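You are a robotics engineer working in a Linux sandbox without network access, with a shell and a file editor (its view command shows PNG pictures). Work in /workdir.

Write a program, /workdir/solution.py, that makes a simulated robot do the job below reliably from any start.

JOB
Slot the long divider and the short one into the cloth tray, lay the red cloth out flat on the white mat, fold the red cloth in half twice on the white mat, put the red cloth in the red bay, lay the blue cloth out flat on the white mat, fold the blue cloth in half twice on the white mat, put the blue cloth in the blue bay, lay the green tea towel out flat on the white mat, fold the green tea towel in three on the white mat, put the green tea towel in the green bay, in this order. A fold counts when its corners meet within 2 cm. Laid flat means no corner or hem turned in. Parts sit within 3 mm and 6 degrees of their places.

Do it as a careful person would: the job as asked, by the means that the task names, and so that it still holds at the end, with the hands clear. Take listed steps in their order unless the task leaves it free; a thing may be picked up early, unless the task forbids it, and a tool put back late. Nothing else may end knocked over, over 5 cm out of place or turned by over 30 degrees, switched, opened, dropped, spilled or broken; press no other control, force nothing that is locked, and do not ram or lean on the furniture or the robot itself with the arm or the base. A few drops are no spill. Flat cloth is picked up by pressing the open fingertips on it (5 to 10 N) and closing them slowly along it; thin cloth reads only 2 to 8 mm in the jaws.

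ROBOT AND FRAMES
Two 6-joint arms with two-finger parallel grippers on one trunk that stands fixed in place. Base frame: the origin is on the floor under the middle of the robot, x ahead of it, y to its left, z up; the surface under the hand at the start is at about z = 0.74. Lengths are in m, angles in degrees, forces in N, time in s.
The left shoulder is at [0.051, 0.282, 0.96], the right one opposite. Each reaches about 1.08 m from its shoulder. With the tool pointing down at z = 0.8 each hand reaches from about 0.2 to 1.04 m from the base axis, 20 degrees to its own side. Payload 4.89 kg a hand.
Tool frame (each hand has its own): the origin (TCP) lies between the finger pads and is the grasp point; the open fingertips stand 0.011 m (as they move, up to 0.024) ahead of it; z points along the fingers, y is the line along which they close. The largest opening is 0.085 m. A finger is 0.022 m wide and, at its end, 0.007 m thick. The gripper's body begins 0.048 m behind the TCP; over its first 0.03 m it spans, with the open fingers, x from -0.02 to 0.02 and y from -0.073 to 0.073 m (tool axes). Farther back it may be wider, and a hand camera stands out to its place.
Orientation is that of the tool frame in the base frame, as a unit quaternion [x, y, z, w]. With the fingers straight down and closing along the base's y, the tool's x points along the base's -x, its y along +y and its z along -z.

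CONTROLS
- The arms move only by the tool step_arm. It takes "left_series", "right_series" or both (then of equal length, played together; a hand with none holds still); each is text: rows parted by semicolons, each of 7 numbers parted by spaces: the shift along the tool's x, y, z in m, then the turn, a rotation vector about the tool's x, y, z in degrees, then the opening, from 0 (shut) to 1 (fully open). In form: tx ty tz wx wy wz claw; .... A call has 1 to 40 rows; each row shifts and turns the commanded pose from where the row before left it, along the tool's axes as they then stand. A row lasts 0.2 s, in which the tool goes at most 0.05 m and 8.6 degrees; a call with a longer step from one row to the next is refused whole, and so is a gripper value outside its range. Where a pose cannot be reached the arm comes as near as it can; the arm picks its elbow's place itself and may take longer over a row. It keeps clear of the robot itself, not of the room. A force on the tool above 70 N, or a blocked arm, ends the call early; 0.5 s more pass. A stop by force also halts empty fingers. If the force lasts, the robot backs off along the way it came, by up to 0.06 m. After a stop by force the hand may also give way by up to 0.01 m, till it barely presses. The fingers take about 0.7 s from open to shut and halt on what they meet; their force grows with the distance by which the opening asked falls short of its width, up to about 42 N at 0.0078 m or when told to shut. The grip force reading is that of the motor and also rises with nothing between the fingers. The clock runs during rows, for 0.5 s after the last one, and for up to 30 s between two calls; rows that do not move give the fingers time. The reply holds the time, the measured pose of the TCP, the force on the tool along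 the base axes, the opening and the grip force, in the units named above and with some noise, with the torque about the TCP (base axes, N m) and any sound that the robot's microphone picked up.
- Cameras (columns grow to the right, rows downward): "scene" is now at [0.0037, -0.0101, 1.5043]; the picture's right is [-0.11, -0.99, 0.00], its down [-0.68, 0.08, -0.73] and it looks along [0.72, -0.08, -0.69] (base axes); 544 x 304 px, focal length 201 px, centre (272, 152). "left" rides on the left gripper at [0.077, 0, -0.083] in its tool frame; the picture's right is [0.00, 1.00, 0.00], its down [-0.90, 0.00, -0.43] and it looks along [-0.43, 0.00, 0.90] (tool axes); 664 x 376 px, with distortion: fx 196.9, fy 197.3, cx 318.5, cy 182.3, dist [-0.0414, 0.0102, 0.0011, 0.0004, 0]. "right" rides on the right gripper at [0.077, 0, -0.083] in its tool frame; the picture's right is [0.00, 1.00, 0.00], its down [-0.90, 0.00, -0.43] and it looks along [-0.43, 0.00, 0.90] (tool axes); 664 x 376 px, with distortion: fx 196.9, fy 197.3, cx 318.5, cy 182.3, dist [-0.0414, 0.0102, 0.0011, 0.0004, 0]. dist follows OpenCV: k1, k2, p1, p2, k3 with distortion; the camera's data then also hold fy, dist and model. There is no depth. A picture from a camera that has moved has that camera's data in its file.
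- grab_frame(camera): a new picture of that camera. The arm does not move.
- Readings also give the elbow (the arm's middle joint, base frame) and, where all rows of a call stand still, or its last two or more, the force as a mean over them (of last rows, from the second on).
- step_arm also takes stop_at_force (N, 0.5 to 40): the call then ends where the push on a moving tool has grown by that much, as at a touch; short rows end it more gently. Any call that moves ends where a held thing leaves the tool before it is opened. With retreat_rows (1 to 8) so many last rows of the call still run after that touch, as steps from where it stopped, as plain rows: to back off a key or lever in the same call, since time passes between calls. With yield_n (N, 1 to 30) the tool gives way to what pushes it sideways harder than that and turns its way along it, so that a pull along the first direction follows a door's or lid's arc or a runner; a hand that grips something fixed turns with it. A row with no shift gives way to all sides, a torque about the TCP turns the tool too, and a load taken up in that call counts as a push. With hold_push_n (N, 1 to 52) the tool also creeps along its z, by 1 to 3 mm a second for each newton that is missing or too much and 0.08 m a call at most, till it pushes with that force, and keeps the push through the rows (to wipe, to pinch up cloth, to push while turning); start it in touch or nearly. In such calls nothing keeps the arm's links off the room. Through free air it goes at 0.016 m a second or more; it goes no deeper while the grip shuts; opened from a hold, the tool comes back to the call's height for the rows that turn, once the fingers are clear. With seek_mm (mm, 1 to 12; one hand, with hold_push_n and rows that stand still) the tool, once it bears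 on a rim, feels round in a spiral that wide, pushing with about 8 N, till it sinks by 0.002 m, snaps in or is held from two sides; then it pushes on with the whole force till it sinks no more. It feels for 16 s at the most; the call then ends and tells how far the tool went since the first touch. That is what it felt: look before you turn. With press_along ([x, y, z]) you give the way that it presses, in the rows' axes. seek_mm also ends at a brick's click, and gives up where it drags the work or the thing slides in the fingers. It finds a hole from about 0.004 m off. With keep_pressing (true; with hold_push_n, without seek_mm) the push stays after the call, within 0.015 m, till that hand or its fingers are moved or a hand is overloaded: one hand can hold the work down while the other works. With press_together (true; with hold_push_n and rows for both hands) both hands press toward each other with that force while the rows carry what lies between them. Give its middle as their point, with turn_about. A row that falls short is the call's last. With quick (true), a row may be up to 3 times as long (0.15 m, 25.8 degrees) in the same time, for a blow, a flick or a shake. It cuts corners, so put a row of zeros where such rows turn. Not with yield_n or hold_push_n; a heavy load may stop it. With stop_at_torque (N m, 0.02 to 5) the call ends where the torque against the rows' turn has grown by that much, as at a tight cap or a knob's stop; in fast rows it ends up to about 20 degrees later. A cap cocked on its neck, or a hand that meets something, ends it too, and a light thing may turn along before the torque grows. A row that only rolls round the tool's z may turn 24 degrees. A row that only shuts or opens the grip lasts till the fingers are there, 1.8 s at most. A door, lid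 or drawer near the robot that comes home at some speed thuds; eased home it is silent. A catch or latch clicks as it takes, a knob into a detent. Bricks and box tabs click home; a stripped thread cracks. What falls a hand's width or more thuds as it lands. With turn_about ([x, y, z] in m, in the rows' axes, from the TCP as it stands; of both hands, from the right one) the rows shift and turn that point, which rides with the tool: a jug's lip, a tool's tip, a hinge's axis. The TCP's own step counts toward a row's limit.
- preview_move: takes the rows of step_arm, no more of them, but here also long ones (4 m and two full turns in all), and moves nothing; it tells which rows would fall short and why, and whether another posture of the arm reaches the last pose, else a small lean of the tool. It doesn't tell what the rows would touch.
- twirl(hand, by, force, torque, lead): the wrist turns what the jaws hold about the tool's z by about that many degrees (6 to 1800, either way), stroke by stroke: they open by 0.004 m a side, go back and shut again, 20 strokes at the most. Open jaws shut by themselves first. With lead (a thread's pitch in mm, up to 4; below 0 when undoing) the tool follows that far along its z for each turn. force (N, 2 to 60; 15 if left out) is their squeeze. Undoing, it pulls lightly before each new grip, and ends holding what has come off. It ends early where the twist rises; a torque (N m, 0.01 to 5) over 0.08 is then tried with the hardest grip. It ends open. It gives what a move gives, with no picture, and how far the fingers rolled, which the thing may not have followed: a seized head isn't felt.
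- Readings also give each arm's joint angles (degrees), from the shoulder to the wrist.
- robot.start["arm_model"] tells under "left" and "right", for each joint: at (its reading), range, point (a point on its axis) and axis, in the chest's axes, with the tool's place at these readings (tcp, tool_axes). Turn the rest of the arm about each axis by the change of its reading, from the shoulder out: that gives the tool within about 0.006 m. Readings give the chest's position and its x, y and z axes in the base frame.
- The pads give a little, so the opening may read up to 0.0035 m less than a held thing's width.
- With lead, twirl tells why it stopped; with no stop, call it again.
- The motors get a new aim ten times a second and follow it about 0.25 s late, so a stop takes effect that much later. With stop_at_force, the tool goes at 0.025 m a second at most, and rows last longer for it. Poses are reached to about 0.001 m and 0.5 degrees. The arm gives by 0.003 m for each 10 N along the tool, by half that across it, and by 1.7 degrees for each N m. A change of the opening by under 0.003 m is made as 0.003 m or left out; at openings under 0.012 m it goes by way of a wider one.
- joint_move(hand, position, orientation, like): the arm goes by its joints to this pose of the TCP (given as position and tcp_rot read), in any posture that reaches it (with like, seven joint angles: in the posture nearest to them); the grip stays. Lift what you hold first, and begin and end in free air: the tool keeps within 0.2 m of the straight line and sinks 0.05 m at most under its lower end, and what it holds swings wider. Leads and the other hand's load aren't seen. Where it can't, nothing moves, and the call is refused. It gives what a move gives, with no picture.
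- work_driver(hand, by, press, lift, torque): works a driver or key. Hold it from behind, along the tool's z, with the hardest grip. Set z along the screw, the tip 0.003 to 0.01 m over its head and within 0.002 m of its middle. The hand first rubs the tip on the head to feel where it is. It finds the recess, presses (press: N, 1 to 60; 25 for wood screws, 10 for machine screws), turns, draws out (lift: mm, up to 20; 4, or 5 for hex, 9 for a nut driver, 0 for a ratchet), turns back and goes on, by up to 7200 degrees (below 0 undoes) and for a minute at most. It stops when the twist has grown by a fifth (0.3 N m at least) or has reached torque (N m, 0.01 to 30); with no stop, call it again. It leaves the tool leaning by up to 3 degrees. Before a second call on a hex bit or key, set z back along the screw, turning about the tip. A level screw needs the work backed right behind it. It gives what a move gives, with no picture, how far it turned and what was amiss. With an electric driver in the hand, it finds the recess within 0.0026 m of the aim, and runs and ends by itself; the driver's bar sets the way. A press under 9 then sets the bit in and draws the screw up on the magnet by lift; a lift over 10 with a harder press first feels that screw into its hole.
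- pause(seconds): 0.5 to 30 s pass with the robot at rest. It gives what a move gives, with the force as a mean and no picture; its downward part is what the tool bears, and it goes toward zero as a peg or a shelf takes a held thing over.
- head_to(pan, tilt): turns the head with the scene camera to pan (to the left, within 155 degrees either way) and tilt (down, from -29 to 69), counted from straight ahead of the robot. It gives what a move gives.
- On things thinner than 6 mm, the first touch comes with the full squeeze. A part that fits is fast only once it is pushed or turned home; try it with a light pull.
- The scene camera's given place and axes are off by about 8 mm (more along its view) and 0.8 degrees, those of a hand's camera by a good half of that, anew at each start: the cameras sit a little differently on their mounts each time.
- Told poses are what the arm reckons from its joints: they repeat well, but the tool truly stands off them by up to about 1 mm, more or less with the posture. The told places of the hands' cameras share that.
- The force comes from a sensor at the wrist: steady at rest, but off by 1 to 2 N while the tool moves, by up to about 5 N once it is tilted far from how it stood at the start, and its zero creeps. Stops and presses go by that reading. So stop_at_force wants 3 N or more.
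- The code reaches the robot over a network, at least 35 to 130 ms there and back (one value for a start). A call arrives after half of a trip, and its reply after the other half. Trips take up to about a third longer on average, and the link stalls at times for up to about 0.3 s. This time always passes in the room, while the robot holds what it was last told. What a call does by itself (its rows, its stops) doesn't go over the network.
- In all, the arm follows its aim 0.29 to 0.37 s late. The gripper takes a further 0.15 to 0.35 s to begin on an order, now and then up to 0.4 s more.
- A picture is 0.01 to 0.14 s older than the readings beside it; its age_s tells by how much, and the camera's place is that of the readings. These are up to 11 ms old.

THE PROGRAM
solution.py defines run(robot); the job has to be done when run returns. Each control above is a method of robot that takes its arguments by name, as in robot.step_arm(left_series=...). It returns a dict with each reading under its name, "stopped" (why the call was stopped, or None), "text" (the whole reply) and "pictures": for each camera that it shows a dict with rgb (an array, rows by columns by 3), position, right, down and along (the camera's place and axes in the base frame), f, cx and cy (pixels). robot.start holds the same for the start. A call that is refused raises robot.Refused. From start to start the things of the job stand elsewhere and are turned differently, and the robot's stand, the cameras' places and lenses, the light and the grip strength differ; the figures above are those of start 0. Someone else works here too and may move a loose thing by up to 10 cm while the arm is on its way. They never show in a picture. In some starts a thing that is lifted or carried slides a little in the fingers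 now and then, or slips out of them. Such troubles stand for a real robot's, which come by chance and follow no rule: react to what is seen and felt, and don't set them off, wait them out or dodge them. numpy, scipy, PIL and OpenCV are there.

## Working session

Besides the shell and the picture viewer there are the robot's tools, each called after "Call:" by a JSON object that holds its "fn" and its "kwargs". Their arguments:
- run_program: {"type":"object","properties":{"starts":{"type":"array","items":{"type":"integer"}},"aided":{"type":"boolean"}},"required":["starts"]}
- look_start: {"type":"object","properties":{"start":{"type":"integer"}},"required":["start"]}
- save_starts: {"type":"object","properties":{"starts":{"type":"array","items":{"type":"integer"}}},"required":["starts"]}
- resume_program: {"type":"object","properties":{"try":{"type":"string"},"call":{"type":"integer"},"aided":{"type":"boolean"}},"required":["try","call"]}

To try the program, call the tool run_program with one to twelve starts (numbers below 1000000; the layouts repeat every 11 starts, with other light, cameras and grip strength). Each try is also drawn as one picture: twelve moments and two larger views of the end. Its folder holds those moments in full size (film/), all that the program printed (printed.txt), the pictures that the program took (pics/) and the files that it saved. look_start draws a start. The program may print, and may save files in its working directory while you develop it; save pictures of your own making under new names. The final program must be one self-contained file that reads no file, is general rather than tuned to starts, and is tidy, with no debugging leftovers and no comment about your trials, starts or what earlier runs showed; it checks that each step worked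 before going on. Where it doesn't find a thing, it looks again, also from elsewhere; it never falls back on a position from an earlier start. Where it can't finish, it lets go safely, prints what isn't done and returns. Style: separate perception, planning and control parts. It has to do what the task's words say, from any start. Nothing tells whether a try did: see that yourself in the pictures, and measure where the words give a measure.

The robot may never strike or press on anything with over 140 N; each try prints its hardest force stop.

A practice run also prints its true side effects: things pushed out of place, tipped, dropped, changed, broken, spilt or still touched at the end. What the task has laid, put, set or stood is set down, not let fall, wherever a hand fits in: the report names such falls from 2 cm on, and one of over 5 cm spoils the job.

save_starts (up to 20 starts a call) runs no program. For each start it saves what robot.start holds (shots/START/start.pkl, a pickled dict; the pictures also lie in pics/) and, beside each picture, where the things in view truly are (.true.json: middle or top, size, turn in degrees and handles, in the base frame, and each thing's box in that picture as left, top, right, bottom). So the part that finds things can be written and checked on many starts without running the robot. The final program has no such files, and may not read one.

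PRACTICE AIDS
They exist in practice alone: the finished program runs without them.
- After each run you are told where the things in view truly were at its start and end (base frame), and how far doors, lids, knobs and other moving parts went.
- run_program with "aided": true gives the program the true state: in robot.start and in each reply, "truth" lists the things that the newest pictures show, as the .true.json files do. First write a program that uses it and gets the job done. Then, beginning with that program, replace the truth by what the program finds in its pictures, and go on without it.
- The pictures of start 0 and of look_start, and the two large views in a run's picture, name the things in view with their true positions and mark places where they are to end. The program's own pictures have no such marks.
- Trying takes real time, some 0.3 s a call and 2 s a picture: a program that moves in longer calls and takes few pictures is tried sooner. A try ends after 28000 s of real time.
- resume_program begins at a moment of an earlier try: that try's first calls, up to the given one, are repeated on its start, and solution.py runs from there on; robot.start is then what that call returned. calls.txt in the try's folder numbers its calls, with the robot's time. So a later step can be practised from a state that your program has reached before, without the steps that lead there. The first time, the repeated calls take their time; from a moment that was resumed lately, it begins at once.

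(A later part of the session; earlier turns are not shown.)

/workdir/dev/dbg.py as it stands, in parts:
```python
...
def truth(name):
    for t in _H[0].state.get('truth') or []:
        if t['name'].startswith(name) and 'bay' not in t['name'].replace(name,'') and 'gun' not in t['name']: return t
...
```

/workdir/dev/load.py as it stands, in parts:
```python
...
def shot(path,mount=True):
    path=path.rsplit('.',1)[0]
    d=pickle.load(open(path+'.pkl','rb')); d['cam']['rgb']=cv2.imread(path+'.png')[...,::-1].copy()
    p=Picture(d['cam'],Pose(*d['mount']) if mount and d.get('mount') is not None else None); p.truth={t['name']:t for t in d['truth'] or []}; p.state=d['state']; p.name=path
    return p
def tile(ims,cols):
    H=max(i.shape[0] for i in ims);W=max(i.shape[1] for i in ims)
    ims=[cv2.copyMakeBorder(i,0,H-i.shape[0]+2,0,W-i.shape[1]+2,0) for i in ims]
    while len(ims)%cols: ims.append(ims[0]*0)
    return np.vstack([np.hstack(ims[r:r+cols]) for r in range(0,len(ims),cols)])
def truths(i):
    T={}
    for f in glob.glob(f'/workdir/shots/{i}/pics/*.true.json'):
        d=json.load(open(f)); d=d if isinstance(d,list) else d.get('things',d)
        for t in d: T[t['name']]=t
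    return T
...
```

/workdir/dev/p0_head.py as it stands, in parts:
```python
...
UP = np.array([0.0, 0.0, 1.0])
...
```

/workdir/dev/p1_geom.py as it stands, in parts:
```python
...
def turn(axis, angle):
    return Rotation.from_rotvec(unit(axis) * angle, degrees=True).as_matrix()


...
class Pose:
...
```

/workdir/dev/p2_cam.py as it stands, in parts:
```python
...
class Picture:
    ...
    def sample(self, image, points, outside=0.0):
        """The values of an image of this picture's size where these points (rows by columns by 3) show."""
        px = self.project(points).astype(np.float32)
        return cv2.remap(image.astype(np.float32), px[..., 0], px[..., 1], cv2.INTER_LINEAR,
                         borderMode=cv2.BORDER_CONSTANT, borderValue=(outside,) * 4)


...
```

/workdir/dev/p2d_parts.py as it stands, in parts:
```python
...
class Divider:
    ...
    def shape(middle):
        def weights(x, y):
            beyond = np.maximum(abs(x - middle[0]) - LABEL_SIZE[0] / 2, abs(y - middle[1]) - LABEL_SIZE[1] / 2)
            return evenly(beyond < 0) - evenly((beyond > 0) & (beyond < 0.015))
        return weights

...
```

```bash
cd /workdir; cat dev/dbg.py dev/load.py; ls runs/015_start3; cat runs/015_start3/log.txt | cut -c1-330
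```

```text
# ---- development only ----
import time, pickle, traceback
np.set_printoptions(precision=3,suppress=True,linewidth=200)
_LOG=[None]; _N=[0]; _T0=time.time(); _H=[None]
def log(*a):
    if _LOG[0] is None: _LOG[0]=open('log.txt','w')
    print(*a,file=_LOG[0],flush=True)
_call0=Hands.call
_ARMS={}
def _gap(H):
    if not _ARMS: _ARMS.update({h:ArmModel(H.robot.start['arm_model'][h],np.array(H.robot.start['chest position'])) for h in SIDES})
    a,b=(_ARMS[h].posture(H.pose(h)) for h in SIDES); d=np.linalg.norm(a.balls[:,None]-b.balls[None],axis=2)-a.radii[:,None]-b.radii[None]
    return f"GAP {d.min():.3f} {tuple(int(i) for i in np.unravel_index(d.argmin(),d.shape))}" if d.min()<0.04 else ''
_EV=[None]
def ev(kind,**k):
    if _EV[0] is None: _EV[0]=open('events.pkl','wb')
    pickle.dump(dict(k,ev=kind,n=_N[0],poses={h:(p.p,p.R) for h,p in _H[0].poses().items()},open={h:_H[0].opening(h) for h in SIDES},truth=_H[0].state.get('truth')),_EV[0]); _EV[0].flush()
def _call(self,control,**k):
    _H[0]=self
    t=time.time(); c=self.state['clock']; r=_call0(self,control,**k); _N[0]+=1
    s=self.state
    extra=[l for l in r['text'].split('\n') if not l.startswith(('clock','left_','right_','chest','head','left joints','right joints','taken','hardest','stops so'))]
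    log(f"[{_N[0]}] {control} {k.get('camera','')} {time.time()-t:.0f}s t={s['clock']}",
        *[f"{h[0]}:{np.array(s[h+'_position'])} o={s[h+'_opening']} F={s[h+'_force']}" for h in SIDES if h+'_series' in k],' | '.join(extra)[:230],_gap(self))
    if control=='grab_frame':
        d=dict(r['pictures'][k['camera']]); rgb=d.pop('rgb')
        cv2.imwrite(f"g{_N[0]:04d}_{k['camera']}.png",rgb[...,::-1])
        m=self.mount.get(k['camera'])
        pickle.dump(dict(cam=d,truth=r.get('truth'),mount=None if m is None else (m.p,m.R),state={a:b for a,b in s.items() if a.startswith(SIDES)}),open(f"g{_N[0]:04d}_{k['camera']}.pkl",'wb'))
    return r
Hands.call=_call
def truth(name):
    for t in _H[0].state.get('truth') or []:
        if t['name'].startswith(name) and 'bay' not in t['name'].replace(name,'') and 'gun' not in t['name']: return t
def show(name,tag=''):
    t=truth(name); ev(tag,colour=name)
    if t is None: return
    c=np.array(t['own_corners']); log('    *',tag,name,'open',t['lies_open'],c.tolist(),'sides',np.linalg.norm(c-np.roll(c,-1,0),axis=1),'top',t['top_z'])
    return c
import sys, os, pickle, json, glob
PARTS=sorted(glob.glob('/workdir/dev/p[0-9]*.py'))
for f in PARTS: exec(compile(open(f).read(),f,'exec'))
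np.set_printoptions(precision=3,suppress=True,linewidth=200)
def start(i): return pickle.load(open(f'/workdir/shots/{i}/start.pkl','rb'))
def shot(path,mount=True):
    path=path.rsplit('.',1)[0]
    d=pickle.load(open(path+'.pkl','rb')); d['cam']['rgb']=cv2.imread(path+'.png')[...,::-1].copy()
    p=Picture(d['cam'],Pose(*d['mount']) if mount and d.get('mount') is not None else None); p.truth={t['name']:t for t in d['truth'] or []}; p.state=d['state']; p.name=path
    return p
def tile(ims,cols):
    H=max(i.shape[0] for i in ims);W=max(i.shape[1] for i in ims)
    ims=[cv2.copyMakeBorder(i,0,H-i.shape[0]+2,0,W-i.shape[1]+2,0) for i in ims]
    while len(ims)%cols: ims.append(ims[0]*0)
    return np.vstack([np.hstack(ims[r:r+cols]) for r in range(0,len(ims),cols)])
def truths(i):
    T={}
    for f in glob.glob(f'/workdir/shots/{i}/pics/*.true.json'):
        d=json.load(open(f)); d=d if isinstance(d,list) else d.get('things',d)
        for t in d: T[t['name']]=t
    return T
def reach_of(i):
    st=start(i); r=Reach({h:ArmModel(st['arm_model'][h],np.array(st['chest position'])) for h in SIDES}); r.wall_y=truths(i)['white mat']['top'][1]-0.56; return r
def events(path):
    out=[]
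    with open(path+'/events.pkl','rb') as f:
        try:
            while True:
                e=pickle.load(f); e['T']={t['name']:t for t in e['truth'] or []}; out.append(e)
        except EOFError: pass
    return out
NAMES={'red':'red cloth','blue':'blue cloth','green':'green tea towel'}
def own(e,c=None): return np.array(e['T'][NAMES[c or e['colour']]]['own_corners'])
def opn(e,c=None): return e['T'][NAMES[c or e['colour']]]['lies_open']
def topz(e,c=None): return e['T'][NAMES[c or e['colour']]]['top_z']
def runs(r): return sorted(glob.glob(f'/workdir/runs/{r}_start*'),key=lambda p:int(p.split('start')[1]))
calls.txt
events.pkl
film
film.png
g0001_left.pkl
g0001_left.png
g0002_right.pkl
g0002_right.png
g0005_right.pkl
g0005_right.png
g0007_right.pkl
g0007_right.png
g0009_right.pkl
g0009_right.png
g0011_right.pkl
g0011_right.png
g0013_right.pkl
g0013_right.png
g0016_left.pkl
g0016_left.png
g0018_left.pkl
g0018_left.png
g0020_left.pkl
g0020_left.png
g0022_left.pkl
g0022_left.png
g0024_left.pkl
g0024_left.png
g0027_right.pkl
g0027_right.png
g0029_right.pkl
g0029_right.png
g0031_right.pkl
g0031_right.png
g0034_left.pkl
g0034_left.png
g0036_left.pkl
g0036_left.png
g0038_left.pkl
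g0038_left.png
g0040_left.pkl
g0040_left.png
g0050_right.pkl
g0050_right.png
g0052_right.pkl
g0052_right.png
g0054_right.pkl
g0054_right.png
g0061_left.pkl
g0061_left.png
g0070_right.pkl
g0070_right.png
g0072_right.pkl
g0072_right.png
g0074_right.pkl
g0074_right.png
g0076_right.pkl
g0076_right.png
g0078_right.pkl
g0078_right.png
g0081_left.pkl
g0081_left.png
g0083_left.pkl
g0083_left.png
g0085_left.pkl
g0085_left.png
g0087_left.pkl
g0087_left.png
g0089_left.pkl
g0089_left.png
g0091_left.pkl
g0091_left.png
g0092_left.pkl
g0092_left.png
g0093_right.pkl
g0093_right.png
g0094_scene.pkl
g0094_scene.png
log.txt
pics
printed.txt
solution.py
[1] grab_frame left 1s t=0.0  
[2] grab_frame right 1s t=0.0  
[3] step_arm  2s t=2.2 l:[0.48 0.36 1.02] o=0.0851 F=[0.1, 0.2, 0.0]  
[4] step_arm  3s t=6.4 r:[ 0.727 -0.093  1.041] o=0.0851 F=[-0.3, 0.9, 0.6]  
[5] grab_frame right 1s t=6.4  
[6] step_arm  2s t=9.5 r:[ 0.727 -0.214  0.872] o=0.0851 F=[-0.1, 0.1, 0.3]  
[7] grab_frame right 1s t=9.5  
[8] step_arm  2s t=12.0 r:[0.727 0.026 0.892] o=0.0851 F=[-0.1, -0.8, 0.1]  
[9] grab_frame right 1s t=12.0  
[10] step_arm  2s t=14.5 r:[ 0.637 -0.138  1.001] o=0.0851 F=[0.8, -2.7, -1.1]  
[11] grab_frame right 1s t=14.5  
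[12] step_arm  4s t=18.8 r:[ 0.728 -0.094  0.943] o=0.0851 F=[-0.1, 0.6, 0.3]  
[13] grab_frame right 1s t=18.8  
[14] step_arm  3s t=23.3 r:[ 0.48 -0.36  1.02] o=0.0851 F=[-0.8, 0.7, -0.4]  
[15] step_arm  4s t=28.1 l:[ 0.72  -0.066  1.041] o=0.0851 F=[-0.2, -0.1, 0.0]  
[16] grab_frame left 2s t=28.1  
[17] step_arm  2s t=31.1 l:[ 0.72  -0.187  0.872] o=0.0851 F=[0.2, -0.1, 0.4]  
[18] grab_frame left 1s t=31.1  
[19] step_arm  2s t=33.6 l:[0.721 0.053 0.892] o=0.0851 F=[0.1, -0.3, 0.4]  
[20] grab_frame left 1s t=33.6  
[21] step_arm  2s t=36.1 l:[ 0.639 -0.007  1.002] o=0.0851 F=[0.8, 0.1, -0.5]  
[22] grab_frame left 1s t=36.1  
[23] step_arm  2s t=40.4 l:[ 0.721 -0.067  0.943] o=0.0851 F=[-0.3, 0.2, -0.2]  
[24] grab_frame left 2s t=40.4  
[25] step_arm  2s t=43.9 l:[0.479 0.36  1.02 ] o=0.0851 F=[-0.3, 0.2, -0.3]  
  survey Bench(mat=array([ 0.74 , -0.079]), yaw=np.float64(-0.044067613566939966), mat_size=array([0.29, 0.38]), mat_z=np.float64(0.7419894112477304), edge_x=np.float64(0.5718097767553528)) {'name': 'white mat', 'top': [0.74, -0.08, 0.742], 'size': [0.38, 0.29], 'yaw': -90.0}
[26] step_arm  3s t=48.5 r:[ 0.774 -0.45   0.887] o=0.0851 F=[0.2, 0.3, 0.7]  
[27] grab_frame right 1s t=48.5  
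[28] step_arm  2s t=52.1 r:[ 0.771 -0.444  0.889] o=0.0851 F=[0.4, -0.2, -0.3]  
[29] grab_frame right 1s t=52.1  
[30] step_arm  3s t=57.6 r:[ 0.77  -0.455  0.888] o=0.0851 F=[0.0, -0.4, 0.4]  
[31] grab_frame right 1s t=57.6  
[32] step_arm  2s t=61.6 l:[0.48 0.36 1.02] o=0.0851 F=[-0.4, -0.2, 0.4] r:[ 0.48  -0.361  1.02 ] o=0.0851 F=[-0.3, 0.7, 0.5]  
[33] step_arm  2s t=65.2 l:[0.924 0.212 1.028] o=0.0851 F=[0.2, -0.3, -0.7]  
[34] grab_frame left 1s t=65.2  
[35] step_arm  1s t=67.2 l:[0.915 0.17  1.028] o=0.0851 F=[0.5, -0.1, -1.1]  
[36] grab_frame left 1s t=67.2  
[37] step_arm  2s t=70.8 l:[0.956 0.143 0.899] o=0.0851 F=[1.0, -0.7, -1.6]  
[38] grab_frame left 2s t=70.8  
[39] step_arm  3s t=73.8 l:[0.984 0.199 0.917] o=0.0851 F=[0.5, 0.0, -1.2]  
[40] grab_frame left 1s t=73.8  
    * located long divider [1.009 0.196 0.771] err [ 1.5 -0.3 -0.2] yaw -0.1 pitch -0.4 true [1.009, 0.194, 0.771] -65.0 0 | stand ([0.989, 0.185, 0.751], -65.0, 0) tray ([0.77, -0.45, 0.757], -90.0) [ 0.77  -0.45   0.744] -0.01
[41] step_arm  4s t=79.5 l:[0.927 0.373 0.842] o=0.0289 F=[0.9, -0.5, 0.2]  
[42] step_arm  1s t=80.8 l:[0.937 0.349 0.815] o=0.0289 F=[0.7, 0.1, 0.6]  
[43] step_arm  2s t=83.0 l:[0.947 0.329 0.789] o=0.0289 F=[1.0, 0.0, 0.4]  
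[44] step_arm  2s t=85.7 l:[0.947 0.33  0.79 ] o=0.0027 F=[0.8, 0.4, 0.4]  
    * gripped long divider [1.009 0.196 0.771] err [ 1.5 -0.3 -0.2] yaw -0.1 pitch -0.4 true [1.009, 0.194, 0.771] -65.0 0 | stand ([0.989, 0.185, 0.751], -65.0, 0) tray ([0.77, -0.45, 0.757], -90.0) [ 0.77  -0.45   0.744] -0.01
[45] step_arm  2s t=87.6 l:[0.947 0.33  0.812] o=0.0027 F=[1.3, -0.4, -0.6]  
[46] step_arm  1s t=89.4 l:[0.922 0.335 0.885] o=0.0027 F=[1.3, -0.6, -0.4]  
[47] step_arm  1s t=90.4 r:[ 0.48 -0.36  1.02] o=0.0851 F=[-0.4, -0.4, -0.4]  
[48] step_arm  3s t=94.4 l:[0.74  0.069 0.886] o=0.0027 F=[0.5, 0.2, 1.2]  
[49] step_arm  2s t=97.2 r:[ 0.702 -0.079  1.006] o=0.0851 F=[0.5, -2.3, 0.0]  
[50] grab_frame right 1s t=97.2  
    * measured long divider [ 0.739 -0.071  0.865] err [ 9.8 -0.4 -0. ] yaw -0.1 pitch 0.5 true [0.739, -0.081, 0.865] -90.0 1 [0.824 0.    0.922 0.429] | stand ([0.989, 0.185, 0.751], -65.0, 0) tray None [ 0.77  -0.45   0.744] -0.01
[51] step_arm  2s t=99.3 r:[ 0.705 -0.095  1.008] o=0.0851 F=[0.7, -1.6, -1.5]  
[52] grab_frame right 1s t=99.3  
    * measured long divider [ 0.738 -0.081  0.866] err [0.5 0.7 1.4] yaw -0.0 pitch 0.6 true [0.739, -0.081, 0.865] -90.0 1 [0.874 0.357 0.902 0.167] | stand ([0.989, 0.185, 0.751], -65.0, 0) tray ([0.77, -0.45, 0.757], -90.0) [ 0.77  -0.45   0.744] -0.01
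[53] step_arm  3s t=102.7 r:[ 0.706 -0.063  1.009] o=0.0851 F=[0.0, -2.3, -0.3]  
[54] grab_frame right 1s t=102.7  
    * measured long divider [ 0.737 -0.079  0.868] err [2.  1.6 2.6] yaw 0.1 pitch 0.7 true [0.739, -0.081, 0.865] -90.0 1 [0.856 0.55  0.922 0.167] | stand ([0.989, 0.185, 0.751], -65.0, 0) tray None [ 0.77  -0.45   0.744] -0.01
[55] step_arm  3s t=107.0 r:[ 0.738 -0.104  0.961] o=0.0289 F=[0.0, -0.3, 1.0]  
[56] step_arm  1s t=108.4 r:[ 0.74  -0.104  0.924] o=0.0289 F=[0.0, 0.3, 0.7]  
[57] step_arm  2s t=110.5 r:[ 0.739 -0.102  0.89 ] o=0.0289 F=[-0.1, -0.2, 1.6]  
[58] step_arm  2s t=112.7 r:[ 0.74  -0.104  0.892] o=0.0027 F=[-0.1, 0.5, -0.7]  
[59] step_arm  2s t=114.5 l:[0.739 0.116 0.938] o=0.0338 F=[0.5, 0.1, 0.5]  
[60] step_arm  4s t=119.3 l:[ 0.666 -0.037  0.99 ] o=0.0851 F=[1.5, -0.3, -0.8]  
[61] grab_frame left 1s t=119.3  
    * measured long divider [ 0.74  -0.08   0.866] err [ 1.1 -0.7  1. ] yaw -0.2 pitch 0.2 true [0.739, -0.081, 0.865] -90.0 1 [0.529 0.714 0.961 1.   ] | stand ([0.989, 0.185, 0.751], -65.0, 0) tray ([0.77, -0.45, 0.757], -90.0) [ 0.77  -0.45   0.744] -0.01
[62] step_arm  3s t=122.5 l:[0.481 0.361 1.02 ] o=0.0851 F=[0.2, -0.8, -0.1]  
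[63] step_arm  6s t=129.3 r:[ 0.774 -0.426  0.835] o=0.0027 F=[0.3, -0.9, 0.4]  
[64] step_arm  1s t=130.7 r:[ 0.774 -0.427  0.831] o=0.0027 F=[0.4, 0.2, 1.0]  
[65] step_arm  1s t=132.0 r:[ 0.775 -0.427  0.831] o=0.0027 F=[0.1, -0.3, 0.7]  
    * over long divider [ 0.775 -0.45   0.805] err [ 1.1 -0.   0.2] yaw 0.3 pitch -0.1 true [0.775, -0.449, 0.805] 90.0 0 | stand None tray ([0.77, -0.45, 0.757], -90.0) [ 0.77  -0.45   0.744] -0.01
[66] step_arm  4s t=135.8 r:[ 0.775 -0.427  0.795] o=0.0027 F=[-0.5, 0.0, 1.2] stopped in row 14 (right hand): the force on the tool changed by as much as was asked; the commanded pose now lies on the row's line, as far along as the tool got 
    * down long divider [ 0.775 -0.45   0.77 ] err [ 1.3 -0.1  0.6] yaw 0.1 pitch -0.2 true [0.775, -0.449, 0.769] 90.0 0 0.0006338326768177138 -0.07000517804188851 [-0.6  0.3  0.5] | stand None tray ([0.77, -0.45, 0.757], -90.0) [ 0.77  -0.45   0.744] -0.01
[67] step_arm  2s t=138.2 r:[ 0.775 -0.427  0.795] o=0.0027 F=[-0.3, 0.4, 1.5] stopped in row 8 (right hand): the force on the tool changed by as much as was asked; the commanded pose now lies on the row's line, as far along as the tool got 
    * pressed long divider [ 0.775 -0.45   0.77 ] err [ 1.2 -0.1  0.6] yaw 0.1 pitch -0.2 true [0.775, -0.449, 0.769] 90.0 0 [-0.4  0.7  0.8] | stand None tray ([0.77, -0.45, 0.757], -90.0) [ 0.77  -0.45   0.744] -0.01
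[68] step_arm  1s t=140.0 r:[ 0.775 -0.427  0.875] o=0.0258 F=[0.9, 0.4, -0.8]  
[69] step_arm  2s t=143.0 r:[ 0.775 -0.453  0.892] o=0.0851 F=[-0.1, 0.0, -0.3]  
[70] grab_frame right 1s t=143.0  
[71] step_arm  2s t=146.7 r:[ 0.775 -0.446  0.892] o=0.0851 F=[-0.1, 0.0, -0.1]  
[72] grab_frame right 1s t=146.7  
    * seated long divider [ 0.774 -0.449  0.769] err [-0.1  0.6  0.5] yaw 0.0 pitch 0.2 true [0.775, -0.449, 0.769] 90.0 0 [0.014 0.    0.585 0.286] [ 0.001 -0.     0.   ] 0.23170946191139002 | stand None tray ([0.77, -0.45, 0.757], -90.0) [ 0.77  -0.45   0.744] -0.07
   result long divider False
[73] step_arm  2s t=149.8 r:[ 0.776 -0.45   0.892] o=0.0851 F=[-0.6, 0.6, 0.5]  
[74] grab_frame right 1s t=149.8  
[75] step_arm  2s t=153.5 r:[ 0.771 -0.445  0.892] o=0.0851 F=[-0.2, 0.0, 0.3]  
[76] grab_frame right 1s t=153.5  
[77] step_arm  3s t=159.0 r:[ 0.771 -0.455  0.892] o=0.0851 F=[0.0, -0.2, 0.4]  
[78] grab_frame right 1s t=159.0  
[79] step_arm  2s t=163.0 l:[0.48 0.36 1.02] o=0.0851 F=[-0.3, -0.2, -0.4] r:[ 0.48  -0.361  1.022] o=0.0851 F=[0.0, 0.1, 0.3]  
[80] step_arm  2s t=166.6 l:[0.923 0.211 1.029] o=0.0851 F=[0.1, -0.8, -0.8]  
[81] grab_frame left 1s t=166.6  
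[82] step_arm  1s t=168.7 l:[0.915 0.171 1.029] o=0.0851 F=[0.2, 0.0, -1.0]  
[83] grab_frame left 1s t=168.7  
[84] step_arm  3s t=172.4 l:[ 0.753 -0.089  1.028] o=0.0851 F=[0.5, -0.1, -0.7]  
[85] grab_frame left 1s t=172.4  
[86] step_arm  2s t=174.5 l:[ 0.745 -0.129  1.027] o=0.0851 F=[0.2, -0.5, -1.3]  
[87] grab_frame left 1s t=174.5  
[88] step_arm  3s t=179.3 l:[0.924 0.41  1.029] o=0.0851 F=[0.0, -0.6, -0.9]  
[89] grab_frame left 1s t=179.3  
[90] step_arm  2s t=181.8 l:[0.92  0.338 1.028] o=0.0851 F=[0.6, 0.0, -0.9]  
[91] grab_frame left 1s t=181.8  
Traceback (most recent call last):
  File "solution.py", line 1736, in run
    for D in (LONG,SHORT): log('   result',D.name,P.slot(D))
                                                  ~~~~~~^^^
  File "solution.py", line 1549, in slot
    grip = self.pick(divider)
  File "solution.py", line 1487, in pick
    pose = self.locate(divider)
  File "solution.py", line 1446, in locate
    raise Setback(f"the {divider.name} was not found")
<run_path>.Setback: the short divider was not found

[92] grab_frame left 1s t=181.8  
[93] grab_frame right 1s t=181.8  
[94] grab_frame scene 0s t=181.8  
real 182.52776861190796
```

```bash
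cd /workdir; cat > /tmp/v1.py <<'E'
exec(open('/workdir/dev/load.py').read())
r='/workdir/runs/015_start3/'
ims=[cv2.imread(r+f) for f in ['g0081_left.png','g0083_left.png','g0050_right.png','g0052_right.png','g0061_left.png','g0070_right.png']]
cv2.imwrite('/tmp/a.png',tile(ims,2))
E
python3 /tmp/v1.py
```

```text
(no output)
```

View /tmp/a.png

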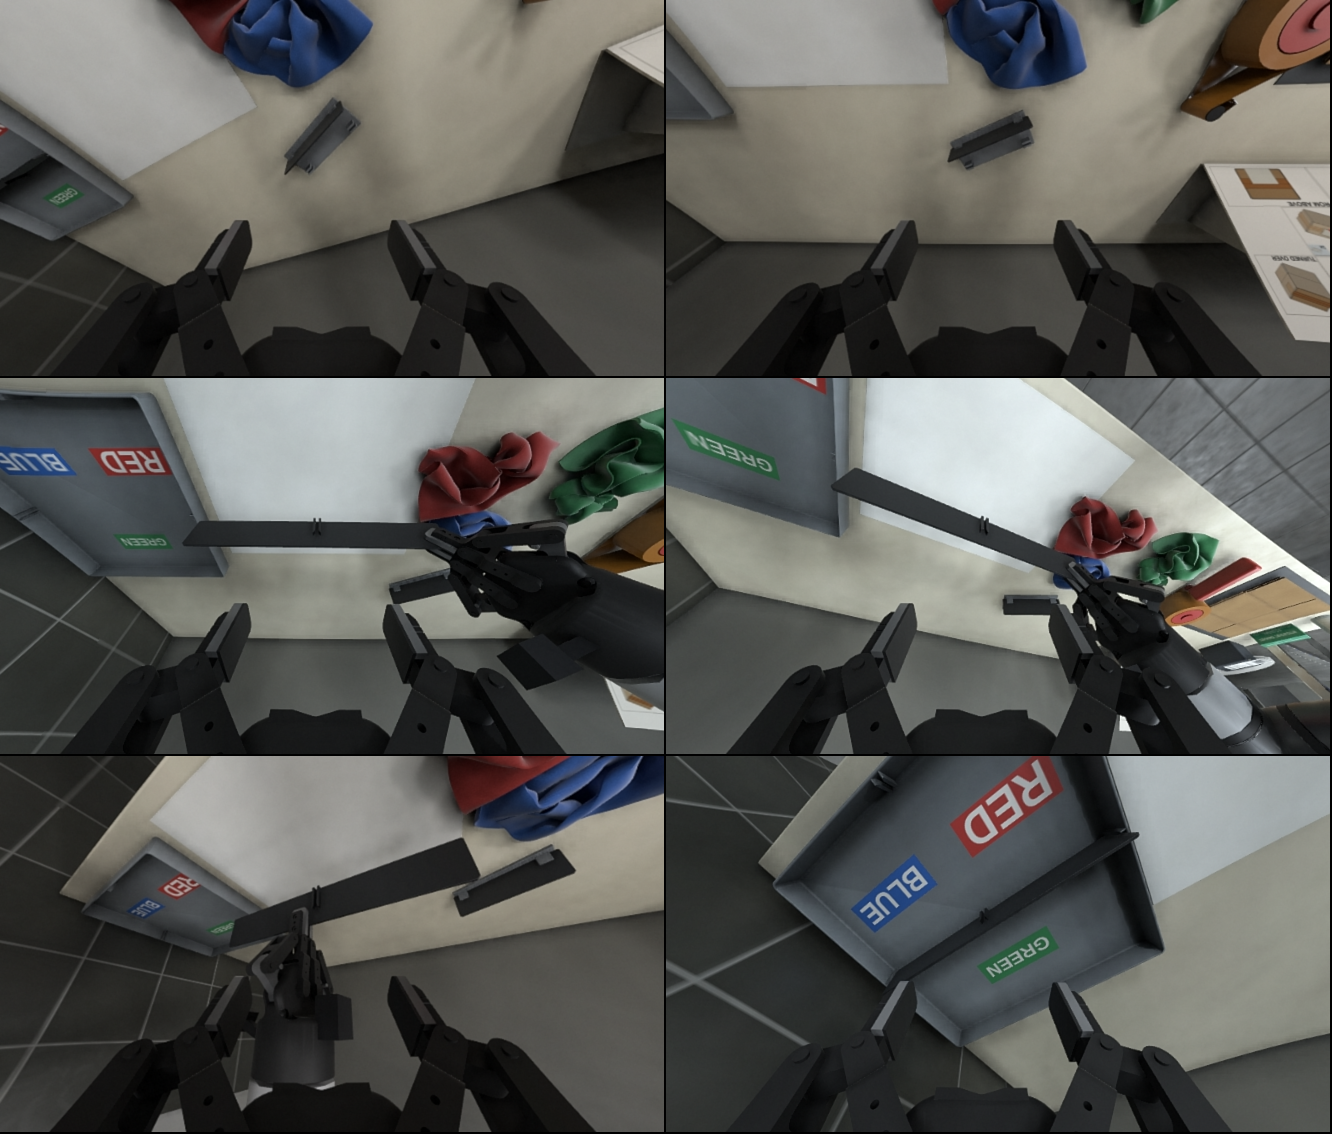

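```bash
cd /workdir; cat > /tmp/v1.py <<'E'
exec(open('/workdir/dev/load.py').read())
def face(p,t,L):
    P=Pose(np.array(t['centre']),turn(UP,t['yaw']))
    u,v=np.meshgrid(np.arange(-L/2-0.03,L/2+0.03,0.0006),np.arange(0.05,-0.05,-0.0006))
    pts=P@np.stack([u,0*u,v],-1)
    im=np.clip(p.sample(p.rgb,pts),0,255)
    im=(255*(im/255)**0.7).astype(np.uint8)[...,::-1].copy()
    h,w=im.shape[:2]
    for x in (50,w-50): cv2.line(im,(x,0),(x,12),(0,0,255),1); cv2.line(im,(x,h-12),(x,h),(0,0,255),1)
    for y in (42,h-42): cv2.line(im,(0,y),(12,y),(0,0,255),1); cv2.line(im,(w-12,y),(w,y),(0,0,255),1)
    return im,p.sample(p.rgb,pts).max(2)
ims=[]
for r,fs in (('3',['g0038_left','g0040_left','g0050_right','g0052_right','g0054_right','g0061_left','g0070_right','g0072_right','g0076_right','g0078_right']),):
  for f in fs:
    p=shot(f'/workdir/runs/015_start{r}/{f}.png'); im,lv=face(p,p.truth['long divider'],0.314); ims.append(im)
    print(f,lv[::5,150:250].mean(1).round(0).astype(int))
cv2.imwrite('/tmp/a.png',tile(ims,2))
E
python3 /tmp/v1.py
```

```text
g0038_left [199 200 201 202 203 203 204 206 134  42  38  37  37  36  35  34  33  33  32  30  32  43  48  55  45  41  41  41  41  41  40  41  41  40]
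g0040_left [130 128 126 124 122 120 119 107  46  31  29  28  28  28  28  27  27  27  26  25  24  27  33  34  34  36  51  64  66  66  67  68  69  70]
g0050_right [149 149 150 149 149 164 168 166  52  45  46  46  47  47  47  47  48  48  48  48  48  48  49  49  46  97 187 184 184 185 187 188 189 191]
g0052_right [143 136 138 141 143 145 148 145  56  46  48  48  49  49  49  49  49  50  50  50  51  51  51  51  50  93 173 185 183 184 185 187 188 189]
g0054_right [166 164 181 182 181 181 182 183  57  46  48  48  48  49  49  49  49  49  50  50  50  50  51  51  48  84 183 193 192 192 193 194 195 195]
g0061_left [164 164 165 165 166 167 167 166  43  41  42  42  42  42  42  42  43  43  43  43  43  43  43  43  43 155 177 176 174 172 171 170 171 172]
g0070_right [65 64 62 61 60 59 59 53 39 34 37 42 43 44 43 43 43 42 42 41 41 40 40 39 39 38 44 60 75 81 82 83 84 85]
g0072_right [68 65 62 60 58 56 55 52 38 34 36 38 39 39 39 39 39 39 39 38 38 38 37 36 35 35 40 55 70 75 76 76 77 78]
g0076_right [33 33 33 32 32 33 34 35 35 35 35 36 39 44 48 51 53 54 54 54 54 54 54 54 54 55 55 57 59 62 65 69 72 74]
g0078_right [ 57  55  53  50  48  47  47  47  48  49  52  55  60  66  72  79  84  88  90  92  92  93  93  93  94  94  95  97  98 101 103 106 109 112]
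```

View /tmp/a.png

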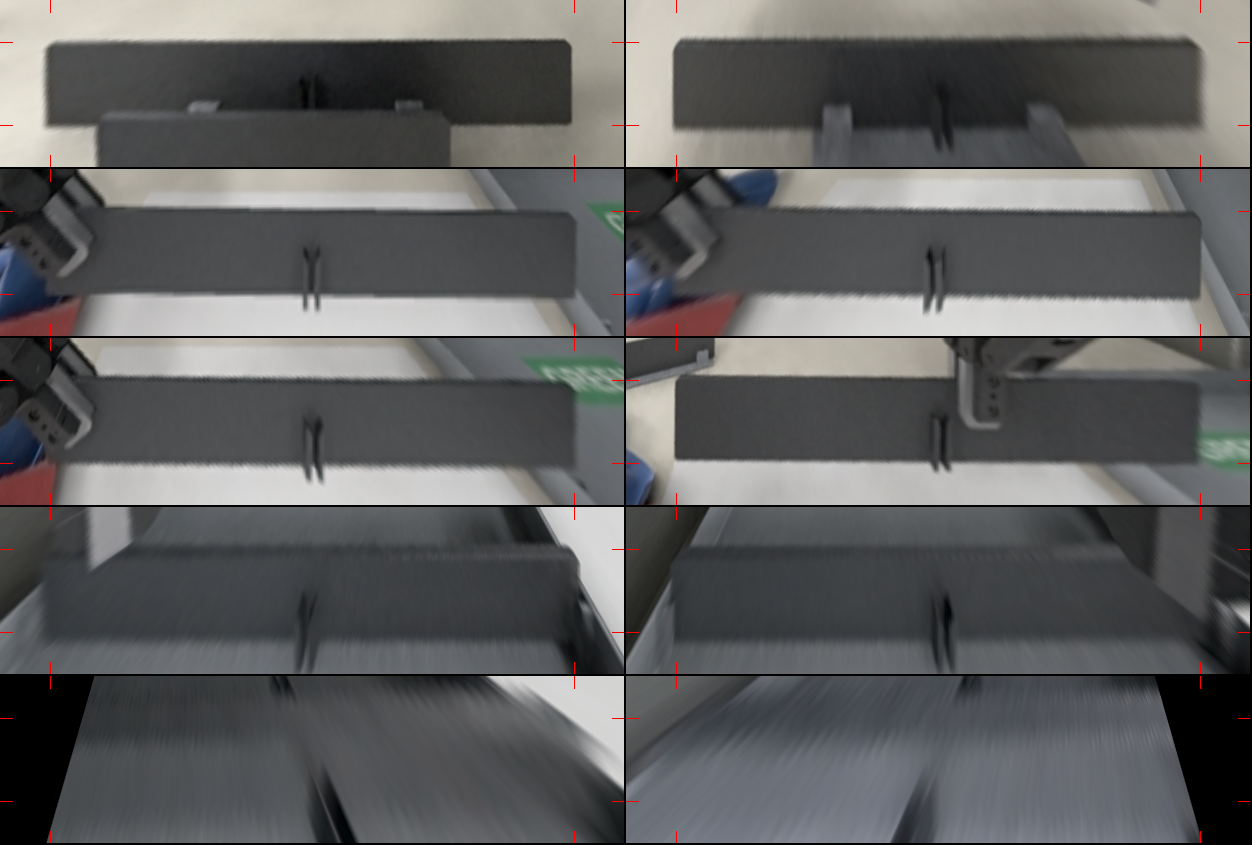

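```bash
cd /workdir; for s in 7 8 10; do echo == $s; sed -n '/^\[40\]/,$p' runs/015_start$s/log.txt | cut -c1-260 | head -16; done; echo == 15;  sed -n '/^\[60\]/,$p' runs/015_start15/log.txt | cut -c1-330 | head -8; echo == 2; grep -n "measured" -B3 runs/015_start2/log.txt | cut -c1-200 | head -50
```

```text
== 7
[40] grab_frame left 1s t=69.8  
    * located long divider [1.074 0.196 0.764] err [ 1.  -0.8 -0.8] yaw 0.4 pitch -0.1 true [1.073, 0.195, 0.765] 78.0 0 | stand ([0.952, 0.202, 0.751], -92.0, 0) tray ([0.77, -0.45, 0.757], -90.0) [ 0.77  -0.449  0.744] -0.03
[41] step_arm  2s t=74.1 l:[1.059 0.357 0.842] o=0.0293 F=[-0.2, 0.3, 2.1]  
[42] step_arm  1s t=75.4 l:[1.078 0.345 0.811] o=0.0293 F=[0.0, 0.3, 1.9]  
[43] step_arm  1s t=77.5 l:[1.097 0.336 0.784] o=0.0293 F=[-0.4, 0.7, 1.9]  
[44] step_arm  1s t=79.7 l:[1.096 0.337 0.785] o=0.0 F=[0.4, 0.1, 2.0]  
Traceback (most recent call last):
  File "solution.py", line 1736, in run
    for D in (LONG,SHORT): log('   result',D.name,P.slot(D))
                                                  ~~~~~~^^^
  File "solution.py", line 1549, in slot
    grip = self.pick(divider)
  File "solution.py", line 1492, in pick
    self.close_on(divider, grip.side, poses[0] @ grip.tool)
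    ~~~~~~~~~~~~~^^^^^^^^^^^^^^^^^^^^^^^^^^^^^^^^^^^^^^^^^^
  File "solution.py", line 1461, in close_on
== 8
[40] grab_frame left 1s t=67.7  
    * located long divider [1.108 0.262 0.765] err [-0.9  0.8 -0.3] yaw -0.3 pitch 0.0 true [1.109, 0.263, 0.765] -86.0 0 | stand ([0.955, 0.28, 0.751], -90.0, 0) tray ([0.77, -0.4, 0.757], -90.0) [ 0.769 -0.4    0.744] -0.06
[41] step_arm  3s t=72.7 l:[1.055 0.424 0.843] o=0.0284 F=[-0.9, 0.4, 0.3]  
[42] step_arm  1s t=74.0 l:[1.075 0.413 0.811] o=0.0284 F=[-0.3, 0.4, -0.1]  
[43] step_arm  2s t=76.1 l:[1.094 0.405 0.785] o=0.0284 F=[-0.3, 0.1, 0.3]  
[44] step_arm  2s t=78.4 l:[1.093 0.405 0.787] o=0.0026 F=[-0.4, 0.0, -0.2]  
    * gripped long divider [1.115 0.262 0.767] err [-0.7 -0.7 -2.1] yaw 1.7 pitch 0.0 true [1.113, 0.263, 0.768] -88.0 33 | stand ([0.955, 0.28, 0.751], -90.0, 0) tray ([0.77, -0.4, 0.757], -90.0) [ 0.769 -0.4    0.744] -0.06
[45] step_arm  2s t=80.3 l:[1.093 0.405 0.808] o=0.0026 F=[-0.4, 0.3, -0.8]  
[46] step_arm  2s t=82.1 l:[1.068 0.409 0.885] o=0.0026 F=[-0.1, 0.4, -0.9]  
[47] step_arm  1s t=83.0 r:[ 0.48 -0.36  1.02] o=0.0851 F=[0.2, 0.0, -0.4]  
[48] step_arm  4s t=87.3 l:[0.739 0.113 0.888] o=0.0026 F=[0.3, -0.6, 0.3]  
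[49] step_arm  3s t=90.4 r:[ 0.702 -0.031  1.008] o=0.0851 F=[1.0, 0.2, 0.7]  
[50] grab_frame right 1s t=90.4  
    * measured long divider [ 0.739 -0.031  0.867] err [-1.   0.2 -1.6] yaw -0.1 pitch -3.0 true [0.739, -0.03, 0.868] -90.0 3 [0.804 0.857 1.    0.   ] | stand ([0.955, 0.28, 0.751], -90.0, 0) tray None [ 0.769 -0.4    0.744] -0.06
[51] step_arm  3s t=93.8 r:[ 0.739 -0.05   0.963] o=0.029 F=[0.2, 0.4, 0.0]  
[52] step_arm  1s t=95.1 r:[ 0.739 -0.053  0.924] o=0.029 F=[0.3, 0.2, 0.9]  
== 10
[40] grab_frame left 1s t=69.6  
    * located long divider [1.099 0.28  0.765] err [ 0.2 -1.1 -0.1] yaw -0.1 pitch 0.0 true [1.098, 0.28, 0.765] -104.0 0 | stand ([0.952, 0.209, 0.751], -93.0, 0) tray ([0.77, -0.45, 0.757], -90.0) [ 0.77  -0.451  0.744] -0.14
[41] step_arm  3s t=74.5 l:[1.016 0.142 0.842] o=0.0292 F=[-0.8, -0.6, -1.1]  
[42] step_arm  1s t=75.8 l:[1.038 0.143 0.812] o=0.0292 F=[-0.8, -0.1, -1.3]  
[43] step_arm  1s t=77.8 l:[1.06  0.144 0.785] o=0.0292 F=[-0.9, -0.5, -1.3]  
[44] step_arm  6s t=85.2 l:[1.058 0.143 0.786] o=0.0027 F=[-0.7, -0.5, -1.4]  
    * gripped long divider [1.106 0.278 0.767] err [-0.3 -0.6 -2.8] yaw -2.1 pitch 0.0 true [1.104, 0.279, 0.769] -102.0 36 | stand ([0.952, 0.209, 0.751], -93.0, 0) tray ([0.77, -0.45, 0.757], -90.0) [ 0.77  -0.451  0.744] -0.14
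[45] step_arm  2s t=87.0 l:[1.058 0.144 0.808] o=0.0027 F=[-0.7, -0.1, -2.0]  
[46] step_arm  2s t=88.6 l:[1.032 0.148 0.885] o=0.0027 F=[-1.0, -0.4, -1.8]  
[47] step_arm  1s t=89.5 r:[ 0.48 -0.36  1.02] o=0.0853 F=[-0.2, -0.1, -0.2]  
[48] step_arm  6s t=95.3 l:[0.703 0.058 0.888] o=0.0027 F=[0.4, 0.5, -0.2]  
[49] step_arm  3s t=98.0 r:[ 0.704 -0.089  1.007] o=0.0853 F=[-0.6, 0.3, -0.1]  
[50] grab_frame right 1s t=98.0  
    * measured long divider [ 0.738 -0.07   0.868] err [-11.2  -0.2   0.1] yaw 0.0 pitch 3.7 true [0.741, -0.081, 0.869] 105.0 4 [0.765 0.714 1.    0.   ] | stand ([0.952, 0.209, 0.751], -93.0, 0) tray None [ 0.77  -0.451  0.744] -0.14
[51] step_arm  3s t=101.2 r:[ 0.743 -0.088  0.965] o=0.0292 F=[-0.4, -0.8, -0.2]  GAP 0.024 (14, 16)
[52] step_arm  1s t=102.4 r:[ 0.744 -0.089  0.927] o=0.0292 F=[0.2, -0.2, 0.4]  GAP 0.024 (15, 16)
== 15
[60] step_arm  1s t=112.2 r:[ 0.737 -0.052  0.924] o=0.029 F=[0.3, 0.5, 0.1]  GAP 0.038 (16, 15)
[61] step_arm  2s t=114.3 r:[ 0.738 -0.051  0.891] o=0.029 F=[0.6, 0.2, -0.3]  GAP 0.035 (16, 15)
[62] step_arm  2s t=117.0 r:[ 0.737 -0.051  0.892] o=0.0028 F=[1.6, 0.0, 0.4]  GAP 0.036 (16, 15)
[63] step_arm  2s t=119.0 l:[0.738 0.124 0.958] o=0.0339 F=[-0.1, 0.0, 0.1]  
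[64] step_arm  4s t=123.8 l:[0.665 0.016 0.989] o=0.0851 F=[0.0, 1.0, 1.3]  
[65] grab_frame left 1s t=123.8  
    * measured long divider [ 0.737 -0.03   0.866] err [-1.6 -0.4 -0.4] yaw 0.1 pitch -0.3 true [0.737, -0.028, 0.866] -91.0 0 [0.569 0.714 0.961 1.   ] | stand ([1.079, 0.184, 0.751], -108.0, 0) tray ([0.77, -0.4, 0.757], -90.0) [ 0.769 -0.401  0.744] -0.08
[66] step_arm  2s t=126.8 l:[0.48  0.36  1.021] o=0.0851 F=[-0.3, -0.2, 0.5]  
== 2
51-[48] step_arm  3s t=92.1 l:[ 0.74  -0.031  0.886] o=0.0029 F=[0.1, 0.7, -0.2]  
52-[49] step_arm  3s t=94.8 r:[ 0.703 -0.179  1.008] o=0.0852 F=[0.3, -0.5, 0.8]  
53-[50] grab_frame right 1s t=94.8  
54:    * measured long divider [ 0.739 -0.177  0.844] err [2.8 1.8 1.7] yaw 0.0 pitch 0.3 true [0.741, -0.18, 0.842] -90.0 1 [0.863 0.429 1.    0.429] | stand ([1.01, 0.032, 0.751], -62.0, 0) tray Non
55-[51] step_arm  2s t=97.0 r:[ 0.706 -0.195  1.009] o=0.0852 F=[0.9, -0.1, -0.4]  
56-[52] grab_frame right 1s t=97.0  
57:    * measured long divider [ 0.739 -0.178  0.845] err [1.9 2.4 2.5] yaw 0.1 pitch 0.4 true [0.741, -0.18, 0.842] -90.0 1 [0.902 0.714 0.98  0.429] | stand ([1.01, 0.032, 0.751], -62.0, 0) tray ([0
58-[53] step_arm  2s t=98.9 l:[ 0.74  -0.032  0.905] o=0.0029 F=[0.0, 0.3, -1.2]  
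59-[54] step_arm  2s t=100.8 r:[ 0.702 -0.179  1.008] o=0.0852 F=[0.3, -0.4, 0.7]  
60-[55] grab_frame right 1s t=100.8  
61:    * measured long divider [ 0.739 -0.179  0.863] err [1.7 1.4 0.6] yaw -0.0 pitch 0.1 true [0.74, -0.181, 0.862] -90.0 0 [0.843 0.571 1.    0.714] | stand ([1.01, 0.032, 0.751], -62.0, 0) tray No
--
66-[60] step_arm  2s t=111.6 l:[0.74  0.016 0.958] o=0.0341 F=[-0.2, 1.1, -0.8]  
67-[61] step_arm  4s t=116.9 l:[ 0.686 -0.115  0.984] o=0.0852 F=[0.1, 0.0, -0.6]  
68-[62] grab_frame left 1s t=116.9  
69:    * measured long divider [ 0.74  -0.18   0.861] err [1.1 0.3 0.1] yaw -0.2 pitch -0.1 true [0.74, -0.181, 0.861] -90.0 1 [0.542 0.429 0.922 1.   ] | stand ([1.01, 0.032, 0.751], -62.0, 0) tray (
--
114-[100] step_arm  3s t=194.0 l:[ 0.741 -0.11   0.886] o=0.0029 F=[0.7, 0.9, -0.1]  
115-[101] step_arm  3s t=196.7 r:[ 0.704 -0.189  1.009] o=0.0852 F=[0.5, -0.4, 0.5]  
116-[102] grab_frame right 1s t=196.7  
117:    * measured short divider [ 0.741 -0.181  0.864] err [-0.3  0.1 -0.2] yaw 0.4 pitch 0.1 true [0.741, -0.181, 0.864] -90.0 0 [0.84  1.    1.    0.286] | stand ([1.01, 0.032, 0.751], -62.0, 0) tr
--
122-[107] step_arm  2s t=207.1 l:[ 0.74  -0.063  0.938] o=0.0341 F=[0.2, -0.3, -0.5]  
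123-[108] step_arm  5s t=212.4 l:[ 0.686 -0.116  0.985] o=0.0847 F=[0.6, 0.4, -0.2]  GAP 0.038 (19, 15)
124-[109] grab_frame left 1s t=212.4  GAP 0.038 (19, 15)
125:    * measured short divider [ 0.741 -0.182  0.864] err [ 0.2  0.2 -0.3] yaw 0.4 pitch -0.1 true [0.741, -0.182, 0.864] -90.0 0 [0.44  0.571 1.    1.   ] | stand ([1.01, 0.032, 0.751], -62.0, 0) t
```

```bash
cd /workdir; cat > /tmp/v1.py <<'E'
exec(open('/workdir/dev/load.py').read())
for i in range(11):
    T=truths(i); print(i,'mat',T['white mat']['top'][1],*[(k[:5],T[k]['centre'],T[k]['yaw']) for k in ('long divider','short divider','divider stand') if k in T])
r='/workdir/runs/015_start'
fs=[r+'7/'+f for f in sorted(os.listdir(r+'7')) if f.endswith('png') and f[0]=='g'][-6:]
ims=[cv2.imread(f) for f in fs]; print(fs)
cv2.imwrite('/tmp/a.png',tile(ims,2))
E
python3 /tmp/v1.py
```

```text
0 mat -0.08 ('long ', [1.071, 0.129, 0.765], 50.0) ('short', [0.936, 0.209, 0.771], -85.0) ('divid', [0.958, 0.21, 0.751], -85.0)
1 mat -0.13 ('long ', [1.021, 0.113, 0.771], -82.0) ('short', [0.978, 0.106, 0.771], -82.0) ('divid', [0.999, 0.11, 0.751], -82.0)
2 mat -0.18 ('long ', [1.031, 0.042, 0.771], -63.0) ('short', [0.992, 0.022, 0.771], -63.0) ('divid', [1.011, 0.032, 0.751], -63.0)
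3 mat -0.08 ('long ', [1.009, 0.194, 0.771], -65.0) ('short', [0.969, 0.175, 0.771], -65.0)
4 mat -0.03 ('long ', [0.964, 0.29, 0.765], -94.0) ('short', [1.058, 0.19, 0.771], -108.0)
5 mat -0.08 ('long ', [0.984, 0.158, 0.771], -92.0) ('short', [0.94, 0.16, 0.771], -92.0) ('divid', [0.962, 0.159, 0.751], -92.0)
6 mat -0.28 ('long ', [1.056, -0.154, 0.765], 84.0) ('short', [0.937, 0.006, 0.771], -97.0) ('divid', [0.959, 0.004, 0.751], -97.0)
7 mat -0.08 ('long ', [1.073, 0.195, 0.765], 78.0) ('short', [0.93, 0.202, 0.771], -92.0)
8 mat -0.03 ('long ', [1.109, 0.263, 0.765], -86.0) ('short', [0.933, 0.28, 0.771], -90.0)
9 mat -0.38 ('long ', [0.978, -0.108, 0.771], -81.0) ('short', [0.935, -0.114, 0.771], -81.0)
10 mat -0.08 ('long ', [1.098, 0.28, 0.765], -104.0) ('short', [0.93, 0.21, 0.771], -93.0)
['/workdir/runs/015_start7/g0036_left.png', '/workdir/runs/015_start7/g0038_left.png', '/workdir/runs/015_start7/g0040_left.png', '/workdir/runs/015_start7/g0045_left.png', '/workdir/runs/015_start7/g0046_right.png', '/workdir/runs/015_start7/g0047_scene.png']
```

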